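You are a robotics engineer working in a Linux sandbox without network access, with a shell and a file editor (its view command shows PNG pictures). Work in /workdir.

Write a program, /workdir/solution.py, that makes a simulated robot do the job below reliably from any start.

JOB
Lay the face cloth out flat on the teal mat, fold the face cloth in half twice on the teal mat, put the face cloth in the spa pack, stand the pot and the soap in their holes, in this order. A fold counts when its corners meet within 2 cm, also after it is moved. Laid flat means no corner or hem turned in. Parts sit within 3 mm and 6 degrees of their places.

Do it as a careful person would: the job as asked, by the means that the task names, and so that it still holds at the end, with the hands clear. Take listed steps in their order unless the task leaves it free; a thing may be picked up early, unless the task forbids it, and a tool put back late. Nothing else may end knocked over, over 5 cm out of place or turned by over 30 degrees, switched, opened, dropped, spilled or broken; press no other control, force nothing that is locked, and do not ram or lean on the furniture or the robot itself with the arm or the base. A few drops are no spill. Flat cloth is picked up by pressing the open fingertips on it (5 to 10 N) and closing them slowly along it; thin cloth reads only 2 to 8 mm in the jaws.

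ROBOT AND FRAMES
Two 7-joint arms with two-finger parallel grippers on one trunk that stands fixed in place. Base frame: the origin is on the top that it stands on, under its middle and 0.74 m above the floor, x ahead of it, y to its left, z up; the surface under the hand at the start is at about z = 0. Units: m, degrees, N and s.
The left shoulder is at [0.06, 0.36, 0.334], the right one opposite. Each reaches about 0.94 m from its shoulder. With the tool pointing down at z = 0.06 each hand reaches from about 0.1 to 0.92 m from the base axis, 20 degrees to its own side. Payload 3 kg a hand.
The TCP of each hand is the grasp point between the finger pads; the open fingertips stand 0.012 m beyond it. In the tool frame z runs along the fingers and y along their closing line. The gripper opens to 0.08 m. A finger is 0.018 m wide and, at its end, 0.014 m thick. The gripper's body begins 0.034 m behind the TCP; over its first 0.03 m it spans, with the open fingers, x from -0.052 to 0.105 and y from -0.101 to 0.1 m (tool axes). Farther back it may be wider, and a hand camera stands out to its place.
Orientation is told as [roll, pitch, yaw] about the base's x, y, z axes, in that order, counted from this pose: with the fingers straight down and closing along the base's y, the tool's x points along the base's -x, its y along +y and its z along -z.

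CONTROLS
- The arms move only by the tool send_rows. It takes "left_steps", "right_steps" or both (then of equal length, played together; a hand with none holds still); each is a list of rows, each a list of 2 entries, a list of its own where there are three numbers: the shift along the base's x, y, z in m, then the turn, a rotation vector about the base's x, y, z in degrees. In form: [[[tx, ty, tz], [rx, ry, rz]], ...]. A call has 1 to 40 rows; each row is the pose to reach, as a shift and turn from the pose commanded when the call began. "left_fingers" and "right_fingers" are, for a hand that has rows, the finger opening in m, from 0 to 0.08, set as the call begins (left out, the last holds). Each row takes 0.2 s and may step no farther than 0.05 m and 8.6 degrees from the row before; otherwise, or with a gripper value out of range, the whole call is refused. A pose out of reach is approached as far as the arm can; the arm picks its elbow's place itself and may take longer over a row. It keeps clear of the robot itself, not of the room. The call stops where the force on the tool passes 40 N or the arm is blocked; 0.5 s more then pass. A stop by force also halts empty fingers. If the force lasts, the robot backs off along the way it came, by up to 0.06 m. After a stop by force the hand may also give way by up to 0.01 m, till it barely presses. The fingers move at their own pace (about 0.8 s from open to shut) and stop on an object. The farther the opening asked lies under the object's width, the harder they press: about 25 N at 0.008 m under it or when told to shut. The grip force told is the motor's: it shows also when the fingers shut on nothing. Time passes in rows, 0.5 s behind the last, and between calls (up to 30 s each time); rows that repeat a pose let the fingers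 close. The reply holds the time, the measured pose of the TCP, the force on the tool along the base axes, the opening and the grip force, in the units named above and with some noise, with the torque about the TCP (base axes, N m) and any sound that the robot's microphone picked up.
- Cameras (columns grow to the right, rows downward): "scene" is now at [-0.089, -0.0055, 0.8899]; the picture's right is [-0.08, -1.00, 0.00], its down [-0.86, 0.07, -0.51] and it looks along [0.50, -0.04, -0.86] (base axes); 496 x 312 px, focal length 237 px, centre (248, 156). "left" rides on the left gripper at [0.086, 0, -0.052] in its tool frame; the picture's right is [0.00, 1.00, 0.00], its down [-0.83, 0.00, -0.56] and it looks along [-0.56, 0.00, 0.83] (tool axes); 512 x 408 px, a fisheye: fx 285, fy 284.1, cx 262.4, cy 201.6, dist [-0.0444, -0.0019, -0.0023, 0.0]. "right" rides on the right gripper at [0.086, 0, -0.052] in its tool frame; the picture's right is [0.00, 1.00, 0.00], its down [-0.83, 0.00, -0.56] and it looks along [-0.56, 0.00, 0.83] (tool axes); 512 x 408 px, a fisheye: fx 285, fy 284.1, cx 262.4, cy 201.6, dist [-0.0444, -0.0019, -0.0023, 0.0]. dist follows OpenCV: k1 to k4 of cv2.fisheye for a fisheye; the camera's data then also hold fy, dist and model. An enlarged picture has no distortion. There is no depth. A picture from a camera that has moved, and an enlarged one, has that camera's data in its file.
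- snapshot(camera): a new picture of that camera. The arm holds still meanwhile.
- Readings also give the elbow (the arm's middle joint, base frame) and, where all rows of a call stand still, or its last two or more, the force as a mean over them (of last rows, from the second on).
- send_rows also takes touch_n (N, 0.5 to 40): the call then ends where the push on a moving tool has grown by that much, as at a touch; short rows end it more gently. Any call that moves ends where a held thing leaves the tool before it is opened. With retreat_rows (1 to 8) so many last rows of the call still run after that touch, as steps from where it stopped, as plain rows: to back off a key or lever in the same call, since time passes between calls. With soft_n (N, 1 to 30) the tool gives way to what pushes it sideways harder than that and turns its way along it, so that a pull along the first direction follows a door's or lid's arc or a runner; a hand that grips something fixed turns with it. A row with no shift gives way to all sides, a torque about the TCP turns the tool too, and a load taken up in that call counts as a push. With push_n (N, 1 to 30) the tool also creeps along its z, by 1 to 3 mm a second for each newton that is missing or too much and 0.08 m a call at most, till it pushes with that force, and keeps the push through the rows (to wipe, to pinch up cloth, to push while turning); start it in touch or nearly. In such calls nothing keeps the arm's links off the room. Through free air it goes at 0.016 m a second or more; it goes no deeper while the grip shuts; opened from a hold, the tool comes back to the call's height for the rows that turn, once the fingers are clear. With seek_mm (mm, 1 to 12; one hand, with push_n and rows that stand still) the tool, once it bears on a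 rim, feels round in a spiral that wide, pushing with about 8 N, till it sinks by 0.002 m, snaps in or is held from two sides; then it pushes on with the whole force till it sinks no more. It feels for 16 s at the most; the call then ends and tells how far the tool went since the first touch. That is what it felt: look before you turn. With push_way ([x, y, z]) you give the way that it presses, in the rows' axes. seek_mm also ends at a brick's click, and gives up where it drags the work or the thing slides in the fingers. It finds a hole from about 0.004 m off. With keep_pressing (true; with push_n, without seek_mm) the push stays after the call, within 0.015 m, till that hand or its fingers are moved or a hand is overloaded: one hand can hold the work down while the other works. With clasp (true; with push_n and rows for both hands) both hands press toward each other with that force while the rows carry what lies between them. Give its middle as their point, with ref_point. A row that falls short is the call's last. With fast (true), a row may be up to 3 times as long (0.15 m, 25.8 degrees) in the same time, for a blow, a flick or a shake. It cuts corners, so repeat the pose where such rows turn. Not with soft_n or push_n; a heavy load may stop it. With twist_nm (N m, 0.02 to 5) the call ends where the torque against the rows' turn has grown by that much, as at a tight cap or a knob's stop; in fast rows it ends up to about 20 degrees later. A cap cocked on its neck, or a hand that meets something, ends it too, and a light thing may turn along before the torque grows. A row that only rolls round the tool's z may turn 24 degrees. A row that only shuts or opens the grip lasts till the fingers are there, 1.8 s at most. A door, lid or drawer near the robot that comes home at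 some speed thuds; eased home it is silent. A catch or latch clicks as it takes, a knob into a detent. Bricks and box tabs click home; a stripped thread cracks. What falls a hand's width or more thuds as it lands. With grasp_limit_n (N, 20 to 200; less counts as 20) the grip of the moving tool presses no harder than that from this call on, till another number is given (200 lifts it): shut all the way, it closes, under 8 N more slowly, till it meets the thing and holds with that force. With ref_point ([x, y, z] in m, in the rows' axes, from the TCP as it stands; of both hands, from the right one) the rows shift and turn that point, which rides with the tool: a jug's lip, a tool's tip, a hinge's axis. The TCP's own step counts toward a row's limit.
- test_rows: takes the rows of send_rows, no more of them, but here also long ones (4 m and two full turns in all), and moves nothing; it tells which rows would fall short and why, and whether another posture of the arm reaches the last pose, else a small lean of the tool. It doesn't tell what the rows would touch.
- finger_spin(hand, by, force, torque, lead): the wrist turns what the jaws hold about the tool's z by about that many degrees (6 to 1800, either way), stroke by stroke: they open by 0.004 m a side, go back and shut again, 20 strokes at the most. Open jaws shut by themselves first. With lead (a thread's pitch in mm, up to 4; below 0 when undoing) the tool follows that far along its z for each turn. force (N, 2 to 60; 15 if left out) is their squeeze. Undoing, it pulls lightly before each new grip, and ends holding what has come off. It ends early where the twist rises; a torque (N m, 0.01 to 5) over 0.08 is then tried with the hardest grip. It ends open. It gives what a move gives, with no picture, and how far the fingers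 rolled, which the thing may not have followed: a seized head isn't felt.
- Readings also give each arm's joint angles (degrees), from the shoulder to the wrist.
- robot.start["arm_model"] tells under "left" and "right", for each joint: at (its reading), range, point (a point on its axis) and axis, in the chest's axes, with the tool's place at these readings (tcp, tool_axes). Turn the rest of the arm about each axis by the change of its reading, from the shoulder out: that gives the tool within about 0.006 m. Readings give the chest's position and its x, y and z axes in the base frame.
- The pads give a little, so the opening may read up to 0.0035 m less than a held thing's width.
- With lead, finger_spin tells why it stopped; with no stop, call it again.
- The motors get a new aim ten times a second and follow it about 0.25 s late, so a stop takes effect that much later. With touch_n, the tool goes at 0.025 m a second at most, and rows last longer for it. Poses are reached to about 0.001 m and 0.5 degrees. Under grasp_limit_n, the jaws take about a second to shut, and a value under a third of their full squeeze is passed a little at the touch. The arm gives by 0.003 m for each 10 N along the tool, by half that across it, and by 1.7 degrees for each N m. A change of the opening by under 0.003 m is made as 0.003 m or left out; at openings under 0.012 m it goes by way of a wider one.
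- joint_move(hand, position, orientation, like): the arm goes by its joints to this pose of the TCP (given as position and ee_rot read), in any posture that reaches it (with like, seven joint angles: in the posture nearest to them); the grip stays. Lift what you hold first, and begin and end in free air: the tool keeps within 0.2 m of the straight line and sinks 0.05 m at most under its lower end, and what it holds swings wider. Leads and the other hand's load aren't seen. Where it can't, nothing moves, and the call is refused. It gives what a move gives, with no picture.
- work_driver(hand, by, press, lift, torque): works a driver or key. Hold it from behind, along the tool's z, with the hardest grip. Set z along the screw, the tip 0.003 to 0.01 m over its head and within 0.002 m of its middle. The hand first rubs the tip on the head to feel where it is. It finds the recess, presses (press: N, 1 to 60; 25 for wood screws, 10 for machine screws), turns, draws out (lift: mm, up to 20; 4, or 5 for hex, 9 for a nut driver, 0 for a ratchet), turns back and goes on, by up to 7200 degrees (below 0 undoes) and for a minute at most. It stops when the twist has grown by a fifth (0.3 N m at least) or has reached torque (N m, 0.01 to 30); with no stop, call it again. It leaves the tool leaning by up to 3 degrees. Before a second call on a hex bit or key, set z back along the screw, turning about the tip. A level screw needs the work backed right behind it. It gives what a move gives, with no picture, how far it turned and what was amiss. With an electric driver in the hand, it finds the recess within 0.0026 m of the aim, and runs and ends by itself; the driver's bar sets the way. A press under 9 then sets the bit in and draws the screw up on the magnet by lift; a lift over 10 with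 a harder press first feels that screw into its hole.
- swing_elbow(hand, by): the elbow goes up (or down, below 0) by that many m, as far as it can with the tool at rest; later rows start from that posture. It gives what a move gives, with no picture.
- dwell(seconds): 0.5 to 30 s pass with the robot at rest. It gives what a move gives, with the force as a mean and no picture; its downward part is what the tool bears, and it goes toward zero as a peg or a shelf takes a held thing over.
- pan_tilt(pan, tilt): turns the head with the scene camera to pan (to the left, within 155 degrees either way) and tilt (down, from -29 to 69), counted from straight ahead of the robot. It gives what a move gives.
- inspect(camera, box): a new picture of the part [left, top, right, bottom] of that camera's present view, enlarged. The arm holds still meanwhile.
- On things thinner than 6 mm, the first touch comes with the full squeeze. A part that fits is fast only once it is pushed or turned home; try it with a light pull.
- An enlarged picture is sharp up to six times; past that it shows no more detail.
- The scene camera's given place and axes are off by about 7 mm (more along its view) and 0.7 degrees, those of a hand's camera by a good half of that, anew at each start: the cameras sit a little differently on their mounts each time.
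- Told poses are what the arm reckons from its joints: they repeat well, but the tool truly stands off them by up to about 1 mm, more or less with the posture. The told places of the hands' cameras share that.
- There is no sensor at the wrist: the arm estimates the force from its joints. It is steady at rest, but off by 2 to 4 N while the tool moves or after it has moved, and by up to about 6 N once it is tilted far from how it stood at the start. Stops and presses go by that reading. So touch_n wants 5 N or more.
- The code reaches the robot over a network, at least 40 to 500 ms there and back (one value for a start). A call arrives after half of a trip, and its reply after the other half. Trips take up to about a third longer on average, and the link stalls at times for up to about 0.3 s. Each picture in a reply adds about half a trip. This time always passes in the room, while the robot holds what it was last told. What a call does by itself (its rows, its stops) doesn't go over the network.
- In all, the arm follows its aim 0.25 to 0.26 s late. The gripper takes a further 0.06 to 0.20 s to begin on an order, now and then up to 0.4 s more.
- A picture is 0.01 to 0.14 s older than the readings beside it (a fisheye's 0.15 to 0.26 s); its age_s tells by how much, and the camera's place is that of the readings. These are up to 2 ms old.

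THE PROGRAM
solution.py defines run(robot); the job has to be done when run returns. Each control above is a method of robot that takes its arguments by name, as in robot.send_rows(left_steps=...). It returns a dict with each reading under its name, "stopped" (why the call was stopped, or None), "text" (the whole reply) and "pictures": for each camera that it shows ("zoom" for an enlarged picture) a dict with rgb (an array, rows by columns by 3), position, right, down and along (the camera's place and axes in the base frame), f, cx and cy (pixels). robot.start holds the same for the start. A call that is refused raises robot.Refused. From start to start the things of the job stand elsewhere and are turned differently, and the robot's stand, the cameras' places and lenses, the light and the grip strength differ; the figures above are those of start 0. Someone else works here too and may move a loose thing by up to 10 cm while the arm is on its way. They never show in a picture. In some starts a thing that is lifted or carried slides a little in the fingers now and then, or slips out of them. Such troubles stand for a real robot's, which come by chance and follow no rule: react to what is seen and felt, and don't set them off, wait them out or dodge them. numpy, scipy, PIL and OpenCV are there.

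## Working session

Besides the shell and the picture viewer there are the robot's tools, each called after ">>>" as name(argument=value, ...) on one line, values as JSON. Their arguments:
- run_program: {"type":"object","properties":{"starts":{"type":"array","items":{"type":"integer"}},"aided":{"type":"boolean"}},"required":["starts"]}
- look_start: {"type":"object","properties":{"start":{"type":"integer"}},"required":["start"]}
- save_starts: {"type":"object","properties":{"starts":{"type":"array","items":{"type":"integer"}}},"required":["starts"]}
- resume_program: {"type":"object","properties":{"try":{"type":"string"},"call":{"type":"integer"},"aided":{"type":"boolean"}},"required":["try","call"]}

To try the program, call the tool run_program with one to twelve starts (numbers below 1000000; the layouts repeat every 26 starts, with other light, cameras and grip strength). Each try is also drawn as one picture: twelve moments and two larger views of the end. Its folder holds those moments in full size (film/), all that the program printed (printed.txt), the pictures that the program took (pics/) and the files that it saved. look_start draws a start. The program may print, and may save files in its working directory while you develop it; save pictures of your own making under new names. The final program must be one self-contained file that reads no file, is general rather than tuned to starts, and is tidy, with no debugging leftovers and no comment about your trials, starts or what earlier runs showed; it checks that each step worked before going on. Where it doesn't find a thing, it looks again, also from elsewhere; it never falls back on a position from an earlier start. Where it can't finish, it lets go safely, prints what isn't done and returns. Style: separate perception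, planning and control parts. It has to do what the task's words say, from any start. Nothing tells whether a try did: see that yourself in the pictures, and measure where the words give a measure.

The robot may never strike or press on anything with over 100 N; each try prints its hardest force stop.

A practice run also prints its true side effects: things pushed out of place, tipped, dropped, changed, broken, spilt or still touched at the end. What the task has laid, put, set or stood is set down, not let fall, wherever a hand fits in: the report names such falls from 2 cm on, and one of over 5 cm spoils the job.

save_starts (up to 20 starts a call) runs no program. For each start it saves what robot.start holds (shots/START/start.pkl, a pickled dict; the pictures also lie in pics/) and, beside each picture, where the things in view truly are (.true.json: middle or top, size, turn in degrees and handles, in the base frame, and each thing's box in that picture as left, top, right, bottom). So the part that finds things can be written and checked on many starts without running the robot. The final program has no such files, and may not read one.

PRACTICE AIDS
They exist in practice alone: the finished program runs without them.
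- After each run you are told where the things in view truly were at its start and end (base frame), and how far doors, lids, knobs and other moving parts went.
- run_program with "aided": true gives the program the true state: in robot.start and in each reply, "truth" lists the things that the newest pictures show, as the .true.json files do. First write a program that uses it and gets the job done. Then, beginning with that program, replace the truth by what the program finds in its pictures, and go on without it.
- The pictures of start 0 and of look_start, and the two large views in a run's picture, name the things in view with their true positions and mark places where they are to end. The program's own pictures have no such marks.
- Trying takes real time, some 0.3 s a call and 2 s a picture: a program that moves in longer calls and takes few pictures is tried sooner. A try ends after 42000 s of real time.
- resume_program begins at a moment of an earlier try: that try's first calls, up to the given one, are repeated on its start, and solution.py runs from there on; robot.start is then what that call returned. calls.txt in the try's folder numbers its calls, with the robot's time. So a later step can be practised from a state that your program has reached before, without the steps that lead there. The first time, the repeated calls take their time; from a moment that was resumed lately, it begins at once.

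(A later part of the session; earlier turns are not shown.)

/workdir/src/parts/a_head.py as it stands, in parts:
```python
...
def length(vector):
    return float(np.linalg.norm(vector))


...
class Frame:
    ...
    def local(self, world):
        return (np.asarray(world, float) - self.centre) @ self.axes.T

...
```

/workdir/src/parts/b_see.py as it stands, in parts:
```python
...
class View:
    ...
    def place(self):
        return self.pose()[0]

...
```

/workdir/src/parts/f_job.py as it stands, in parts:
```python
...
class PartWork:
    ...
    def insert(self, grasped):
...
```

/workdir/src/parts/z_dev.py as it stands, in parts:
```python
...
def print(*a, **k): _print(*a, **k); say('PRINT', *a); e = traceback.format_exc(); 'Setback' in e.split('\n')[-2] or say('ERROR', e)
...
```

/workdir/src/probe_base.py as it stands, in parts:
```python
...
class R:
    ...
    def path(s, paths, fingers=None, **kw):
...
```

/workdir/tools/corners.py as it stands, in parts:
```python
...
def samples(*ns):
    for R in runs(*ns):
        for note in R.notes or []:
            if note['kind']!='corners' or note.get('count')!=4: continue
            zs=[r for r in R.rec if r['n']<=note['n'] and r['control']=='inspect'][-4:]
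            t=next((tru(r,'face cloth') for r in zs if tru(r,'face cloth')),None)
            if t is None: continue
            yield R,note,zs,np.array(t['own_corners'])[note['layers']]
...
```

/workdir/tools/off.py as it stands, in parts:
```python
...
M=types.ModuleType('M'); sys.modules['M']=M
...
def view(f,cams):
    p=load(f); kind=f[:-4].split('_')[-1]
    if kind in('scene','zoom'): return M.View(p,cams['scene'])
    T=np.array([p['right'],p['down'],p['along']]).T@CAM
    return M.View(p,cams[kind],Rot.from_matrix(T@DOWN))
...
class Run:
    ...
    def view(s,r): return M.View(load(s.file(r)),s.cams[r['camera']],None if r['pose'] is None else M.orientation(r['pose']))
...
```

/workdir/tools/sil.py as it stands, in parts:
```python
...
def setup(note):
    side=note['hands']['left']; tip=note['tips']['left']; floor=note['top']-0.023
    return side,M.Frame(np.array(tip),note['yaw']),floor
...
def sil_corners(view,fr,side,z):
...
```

View /workdir/view/m.png

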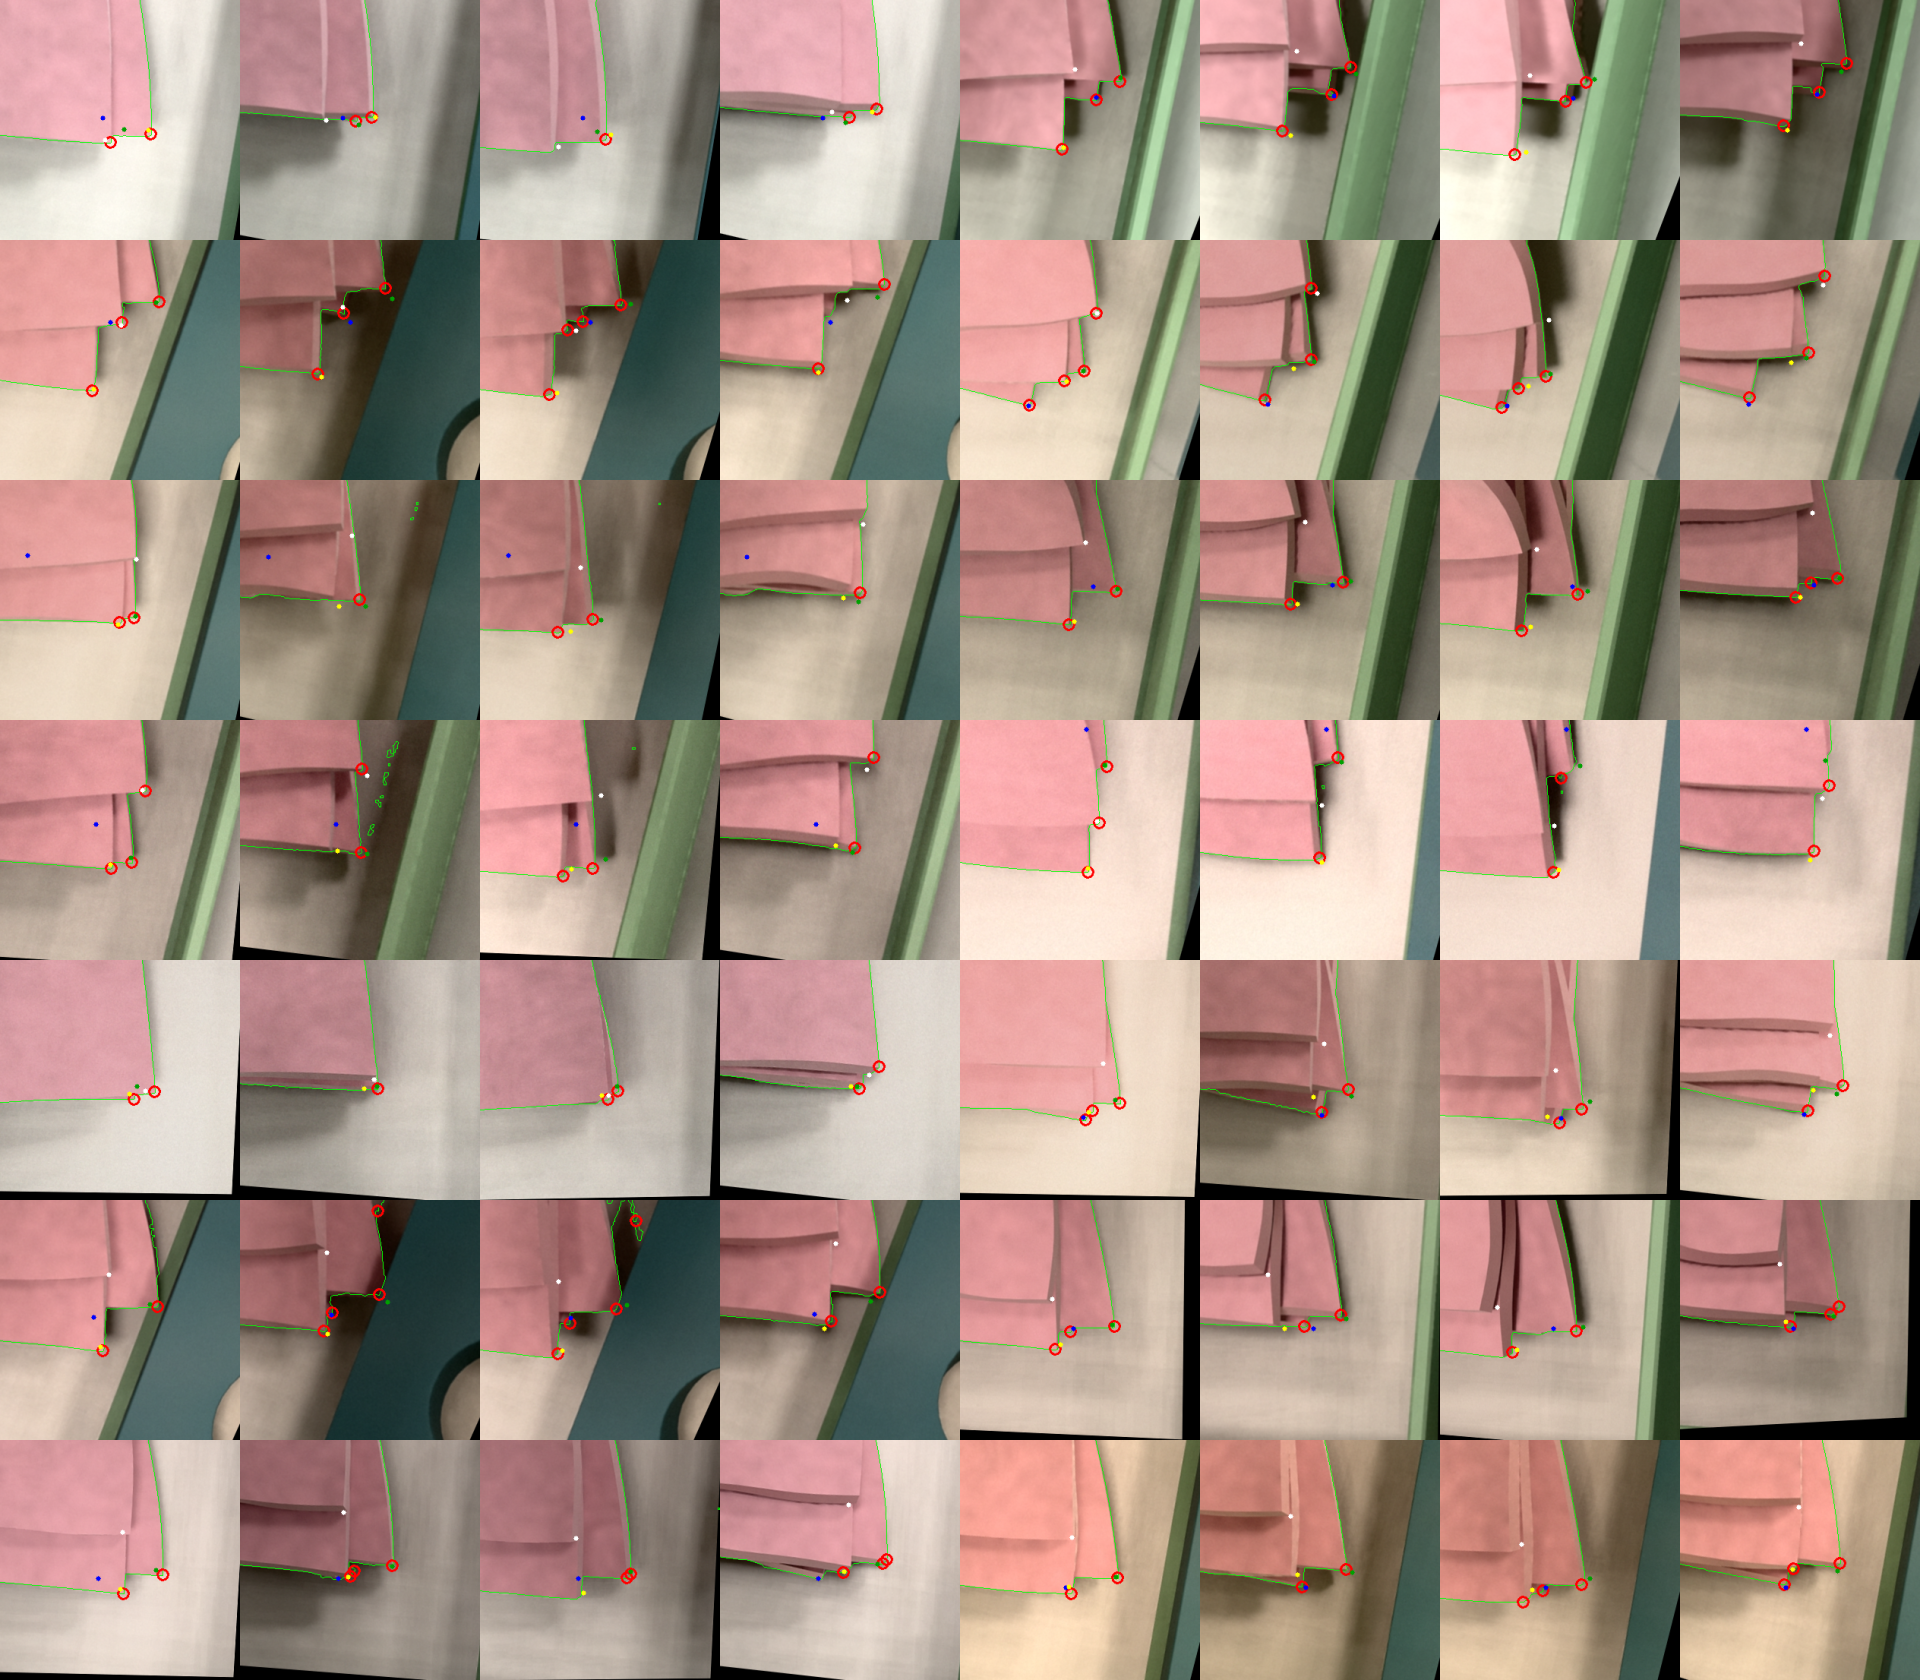

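```bash
cd /workdir && cat > tools/tri.py <<'E'
import sys,itertools; sys.path.insert(0,'/workdir/tools')
from sil import *
def triangulate(views,fr,side,floor):
    rays=[]
    for k,v in enumerate(views):
        cam=fr.local(v.place[:2])*(1,side)
        rays+=[(k,p,(cam-p)/(v.place[2]-floor)) for p in sil_corners(v,fr,side,floor)[1]]
    found=[]
    while True:
        best=None
        for a,b in itertools.combinations(rays,2):
            if a[0]==b[0]: continue
            ds=a[2]-b[2]; h=(b[1]-a[1])@ds/(ds@ds)
            if not -0.003<h<0.032: continue
            c=(a[1]+b[1]+(a[2]+b[2])*h)/2
            miss={}
            for r in rays:
                m=M.length(r[1]+r[2]*h-c)
                if m<0.0011 and m<miss.get(r[0],(1,))[0]: miss[r[0]]=(m,r)
            score=sum(1-m/0.003 for m,_ in miss.values())
            if len(miss)>=2 and (best is None or score>best[0]): best=(score,[r for _,r in miss.values()])
        if best is None: return found,rays
        g=best[1]; P=np.array([r[1] for r in g]); S=np.array([r[2] for r in g]); h=-((P-P.mean(0))*(S-S.mean(0))).sum()/((S-S.mean(0))**2).sum()
        found.append((np.append(P.mean(0)+S.mean(0)*h,h),''.join(str(r[0]) for r in g))); rays=[r for r in rays if not any(r is x for x in g)]
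if __name__=='__main__':
    errs=[]
    for R,note,zs,q in samples(*map(int,sys.argv[1].split(','))):
        if (note['top']<0.025)==(sys.argv[2]=='pack'): continue
        side,fr,floor=setup(note); found,rest=triangulate([R.view(r) for r in zs],fr,side,floor)
        T=np.hstack([fr.local(q[:,:2])*(1,side),q[:,2:]-floor-0.003])*1000
        s='%d n%-3d true h %s S %2d | '%(R.start,note['n'],np.round(T[:,2]).astype(int),max(M.length(a[:2]-b[:2]) for a in T for b in T))
        for c,vs in found:
            c=c*1000; i=np.argmin([M.length((c-t-(0,0,1.5))*(1,1,0.5)) for t in T]); e=c-T[i]; s+='L%d[%s] h%.1f e(%.1f %.1f %.1f)  '%(i+1,vs,c[2],*e); errs.append((i,len(vs),*e))
        print(s,'rest',''.join(str(r[0]) for r in rest))
    E=np.array(errs)
    for i in range(4):
        for n in (2,3):
            e=E[(E[:,0]==i)&((E[:,1]>2)==(n>2))][:,2:]
            if len(e): print('layer',i+1,'views',n,len(e),np.round(e.mean(0),1),np.round(e.std(0),1))
E
python3 tools/tri.py 35,37 pack; python3 tools/tri.py 35,37 mat
```

```text
156 n178 true h [-2 -2  4 16] S 16 | L2[0123] h5.0 e(1.3 1.9 7.0)  L3[0123] h10.7 e(0.6 2.0 6.7)   rest 
158 n169 true h [-2 -2  8 14] S 21 | L2[0123] h4.3 e(0.5 0.6 6.3)  L3[23] h7.1 e(-2.0 2.1 -0.9)   rest 11
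160 n193 true h [-2 -2  8 13] S 21 | L2[0123] h5.3 e(1.1 1.1 7.3)   rest 3
161 n175 true h [-1  0 12 16] S 17 | L2[0123] h7.6 e(1.2 0.9 7.6)  L3[01] h13.6 e(0.5 0.6 1.6)   rest 3
166 n185 true h [-2 -2 10 14] S 16 | L2[0123] h5.9 e(-0.0 0.9 7.9)  L3[012] h16.3 e(-0.7 1.1 6.3)   rest 
168 n170 true h [-2 -2  7 15] S 20 | L3[0123] h6.4 e(1.1 2.1 -0.6)   rest 3
183 n319 true h [ 0  5 12 18] S 12 | L3[0123] h16.5 e(0.4 0.9 4.5)  L2[13] h9.8 e(0.6 0.3 4.8)   rest 0
184 n164 true h [ 2  4 12 17] S 23 | L2[0123] h11.2 e(0.2 0.9 7.2)  L3[0123] h16.0 e(-0.7 0.2 4.0)  L1[0123] h5.8 e(-0.0 0.8 3.8)   rest 
185 n176 true h [ 0  4 12 17] S 27 | L3[0123] h15.1 e(-0.3 0.1 3.1)  L2[0123] h12.5 e(0.2 0.5 8.5)  L4[02] h22.9 e(0.1 -0.2 5.9)  L1[12] h5.4 e(-0.1 -0.4 5.4)   rest 
185 n352 true h [ 1  9 13 19] S 28 | L2[0123] h13.0 e(0.2 0.3 4.0)  L1[0123] h5.2 e(0.4 -0.1 4.2)  L4[013] h23.7 e(-0.2 0.3 4.7)  L3[02] h17.7 e(-0.3 -0.0 4.7)   rest 
185 n538 true h [-1 10 18 23] S 32 | L2[0123] h15.0 e(-0.2 -0.2 5.0)  L3[02] h26.8 e(0.4 -0.5 8.8)   rest 
186 n471 true h [ 1  7 16 19] S 19 | L3[0123] h17.7 e(-1.3 0.6 1.7)  L2[0123] h10.0 e(-1.1 0.8 3.0)   rest 3
187 n146 true h [ 0  4 13 14] S 19 | L2[0123] h11.4 e(-0.1 1.4 7.4)  L4[013] h21.5 e(0.6 0.8 7.5)  L3[02] h18.7 e(0.3 0.8 5.7)   rest 
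187 n309 true h [ 0  3  6 15] S 36 | L3[0123] h11.0 e(0.4 0.1 5.0)  L2[01] h8.3 e(0.5 0.9 5.3)  L4[03] h23.4 e(0.6 0.6 8.4)   rest 2
189 n367 true h [ 0  0  5 11] S 69 | L2[123] h1.2 e(0.5 1.0 1.2)  L4[023] h16.8 e(2.0 0.3 5.8)   rest 0
190 n148 true h [ 2  4 14 18] S 14 | L2[0123] h12.1 e(0.8 0.7 8.1)  L1[0123] h5.6 e(0.7 0.3 3.6)   rest 0
191 n149 true h [ 2  2 12 20] S 17 | L3[0123] h17.6 e(1.1 0.4 5.6)  L2[0123] h11.8 e(1.0 1.0 9.8)  L1[12] h7.1 e(1.7 0.9 5.1)   rest 12
191 n409 true h [ 0  6 15 22] S 16 | L2[0123] h12.4 e(0.3 0.4 6.4)  L1[013] h4.1 e(-1.0 0.9 4.1)  L3[02] h14.9 e(-1.2 0.9 -0.1)   rest 3
192 n147 true h [ 0  4 11 17] S 15 | L2[0123] h9.8 e(1.4 1.2 5.8)  L3[013] h12.0 e(0.5 0.7 1.0)  L2[23] h6.1 e(0.9 0.6 2.1)   rest 1
194 n149 true h [ 0  4 11 19] S 14 | L2[0123] h10.3 e(0.2 0.5 6.3)  L1[123] h2.6 e(-0.2 0.3 2.6)  L3[023] h16.4 e(0.3 1.8 5.4)   rest 
layer 1 views 2 2 [0.8 0.2 5.3] [0.9 0.7 0.2]
layer 1 views 3 5 [-0.   0.4  3.7] [0.6 0.4 0.6]
layer 2 views 2 3 [0.6 0.6 4.1] [0.2 0.2 1.4]
layer 2 views 3 17 [0.4 0.8 6.4] [0.6 0.4 2.1]
layer 3 views 2 6 [-0.4  0.7  3.3] [0.9 0.8 3.4]
layer 3 views 3 11 [0.1 0.9 3.9] [0.7 0.7 2.2]
layer 4 views 2 2 [0.4 0.2 7.2] [0.2 0.4 1.3]
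layer 4 views 3 3 [0.8 0.5 6. ] [0.9 0.2 1.1]
156 n136 true h [ 0  1 11 30] S 14 | L2[012] h7.0 e(0.7 1.8 6.0)   rest 013
157 n142 true h [ 0  3 42 24] S 71 | L2[123] h2.5 e(-1.3 -1.4 -0.5)  L2[012] h10.7 e(0.0 3.0 7.7)   rest 23
158 n127 true h [ 0  1 13 19] S 17 | L2[123] h7.7 e(-0.4 0.9 6.7)  L3[02] h19.1 e(0.3 0.1 6.1)   rest 
160 n151 true h [ 0  2 10 16] S 17 | L3[0123] h17.8 e(-0.1 1.3 7.8)   rest 3
161 n133 true h [ 0  3 12 18] S 11 | L3[0123] h11.4 e(0.2 0.4 -0.6)   rest 
164 n122 true h [ 0  2 45 28] S 61 | L2[0123] h7.4 e(-1.0 2.2 5.4)   rest 2
166 n143 true h [ 0  3 14 18] S 18 | L2[0123] h11.4 e(0.0 -0.1 8.4)  L3[013] h18.6 e(-0.9 -0.3 4.6)   rest 2
168 n128 true h [ 0  2 33 34] S 14 | L2[0123] h9.4 e(-0.5 0.7 7.4)   rest 023
182 n346 true h [ 0  5  5 14] S 19 | L3[0123] h11.4 e(0.1 1.9 6.4)  L4[0123] h21.4 e(0.1 2.0 7.4)   rest 
182 n369 true h [ 0  5  5 14] S 19 | L3[0123] h11.5 e(0.2 2.0 6.5)  L4[0123] h20.4 e(-0.7 1.2 6.4)   rest 
182 n392 true h [ 0  5  5 14] S 19 | L3[0123] h10.7 e(-0.0 1.8 5.7)  L4[0123] h20.5 e(-0.7 1.1 6.5)   rest 
183 n127 true h [ 0  5  9 18] S 34 | L3[0123] h16.3 e(-0.4 0.7 7.3)  L2[12] h6.8 e(-1.9 -1.0 1.8)   rest 0
183 n150 true h [ 0  5  9 18] S 34 | L3[0123] h17.1 e(-0.3 0.6 8.1)  L2[12] h9.4 e(-1.1 -0.4 4.4)   rest 0
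183 n173 true h [ 0  5  9 17] S 34 | L3[0123] h16.4 e(-0.4 0.6 7.4)   rest 02
183 n282 true h [ 0  5 12 17] S 23 | L3[0123] h16.7 e(-1.2 0.5 4.7)  L1[0123] h3.9 e(-1.0 0.6 3.9)  L4[0123] h22.9 e(-0.7 0.5 5.9)  L2[012] h10.0 e(-0.4 0.6 5.0)   rest 
184 n127 true h [ 0  3 12 18] S 16 | L1[012] h3.6 e(-0.4 0.0 3.6)  L2[012] h10.0 e(-0.1 0.3 7.0)  L3[123] h16.3 e(-1.4 0.0 4.3)   rest 0
185 n139 true h [ 0  4 14 18] S 18 | L3[0123] h17.7 e(-0.2 -0.5 3.7)  L4[03] h24.6 e(0.0 0.3 6.6)   rest 2
185 n315 true h [ 0  7 13 17] S 19 | L3[0123] h17.2 e(-1.0 0.5 4.2)  L1[12] h3.9 e(-0.7 -0.0 3.9)   rest 23
185 n501 true h [ 0  5 11 17] S 16 | L3[0123] h19.1 e(0.5 -0.5 8.1)   rest 2
186 n253 true h [ 1  6 12 20] S 19 | L3[0123] h14.9 e(-0.3 0.9 2.9)  L2[012] h9.1 e(-0.3 0.4 3.1)  L1[12] h4.0 e(-1.0 0.2 3.0)   rest 
186 n276 true h [ 1  6 12 20] S 19 | L3[0123] h14.9 e(-0.4 1.0 2.9)  L2[012] h8.9 e(-0.4 0.5 2.9)  L1[12] h4.1 e(-1.0 0.0 3.1)   rest 
186 n299 true h [ 1  6 12 20] S 19 | L3[0123] h14.8 e(-0.5 0.9 2.8)  L2[012] h8.9 e(-0.4 0.3 2.9)  L1[12] h3.2 e(-1.5 -0.1 2.2)   rest 
186 n431 true h [ 0  7 16 20] S 15 | L2[0123] h10.7 e(-0.8 -0.5 3.7)  L3[013] h18.3 e(-0.3 -0.5 2.3)   rest 3
187 n109 true h [ 0  4 12 17] S 13 | L3[023] h17.0 e(-0.6 -0.0 5.0)  L2[13] h8.6 e(-1.3 -0.7 4.6)  L4[03] h24.8 e(0.1 -0.5 7.8)   rest 
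187 n272 true h [ 0  5 12 18] S 19 | L3[0123] h16.6 e(0.0 0.3 4.6)   rest 
189 n117 true h [ 0  8 17 27] S 34 | L3[0123] h18.8 e(-0.6 -0.4 1.8)   rest 2
189 n140 true h [ 0  8 17 24] S 32 | L3[0123] h19.2 e(-0.6 -0.1 2.2)   rest 
189 n163 true h [ 0  7 17 24] S 32 | L3[0123] h18.8 e(-0.8 0.1 1.8)   rest 2
189 n330 true h [ 0  5 10 18] S 11 | L3[0123] h15.6 e(-0.1 0.7 5.6)  L2[012] h10.4 e(-0.0 0.6 5.4)   rest 
190 n111 true h [ 1  4 13 17] S 15 | L3[0123] h17.5 e(-0.4 1.0 4.5)  L1[12] h5.7 e(0.3 0.4 4.7)  L4[03] h19.7 e(-0.1 0.2 2.7)   rest 3
190 n312 true h [ 0  5 15 19] S 19 | L2[013] h12.0 e(0.5 -0.1 7.0)   rest 3
190 n335 true h [ 0  5 14 19] S 19 | L2[0123] h12.3 e(0.4 -0.1 7.3)   rest 
190 n358 true h [ 0  5 14 19] S 19 | L2[0123] h12.7 e(0.5 0.1 7.7)   rest 
191 n112 true h [ 0  5 11 18] S 14 | L3[0123] h18.2 e(-0.5 1.4 7.2)  L2[012] h10.3 e(-0.6 0.9 5.3)   rest 3
191 n244 true h [ 1  3 16 24] S 24 | L2[023] h10.9 e(0.1 -1.1 7.9)   rest 3
191 n267 true h [ 1  3 16 24] S 24 | L2[023] h10.9 e(0.3 -1.1 7.9)  L4[03] h28.1 e(-0.5 -0.2 4.1)   rest 
191 n372 true h [ 0  5 15 22] S 11 | L2[0123] h12.6 e(0.1 -0.5 7.6)   rest 0
192 n110 true h [ 0  4 13 18] S 14 | L3[0123] h15.3 e(-0.9 0.1 2.3)   rest 02
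192 n255 true h [ 0  5 11 17] S 21 | L3[0123] h13.8 e(-1.2 -0.7 2.8)  L2[12] h6.1 e(-1.2 -0.5 1.1)   rest 
192 n278 true h [ 0  5 11 17] S 21 | L3[0123] h14.0 e(-1.3 -0.6 3.0)   rest 
192 n301 true h [ 0  5 11 17] S 21 | L3[0123] h13.4 e(-1.3 -0.7 2.4)   rest 2
192 n452 true h [ 0  5 13 19] S 21 | L3[0123] h14.5 e(-0.5 -1.0 1.5)  L2[123] h8.1 e(-1.9 -0.1 3.1)   rest 03
194 n112 true h [ 0  5 10 17] S 18 | L3[0123] h16.5 e(-0.1 1.0 6.5)  L4[013] h20.4 e(-0.9 0.6 3.4)   rest 3
194 n266 true h [ 0  0  7 18] S 26 | L3[0123] h14.0 e(0.5 0.9 7.0)   rest 3
194 n289 true h [ 0  0  7 17] S 21 | L3[0123] h13.7 e(0.4 0.8 6.7)   rest 3
194 n312 true h [ 0  0  7 16] S 21 | L3[0123] h13.2 e(0.1 1.0 6.2)   rest 3
layer 1 views 2 5 [-0.8  0.1  3.3] [0.6 0.2 0.9]
layer 1 views 3 2 [-0.7  0.3  3.8] [0.3 0.3 0.1]
layer 2 views 2 4 [-1.4 -0.6  3. ] [0.3 0.2 1.6]
layer 2 views 3 22 [-0.3  0.3  5.7] [0.6 1.  2.2]
layer 3 views 2 1 [0.3 0.1 6.1] [0. 0. 0.]
layer 3 views 3 35 [-0.4  0.4  4.6] [0.5 0.8 2.2]
layer 4 views 2 4 [-0.1 -0.   5.3] [0.2 0.3 2. ]
layer 4 views 3 5 [-0.6  1.1  5.9] [0.4 0.6 1.3]
```

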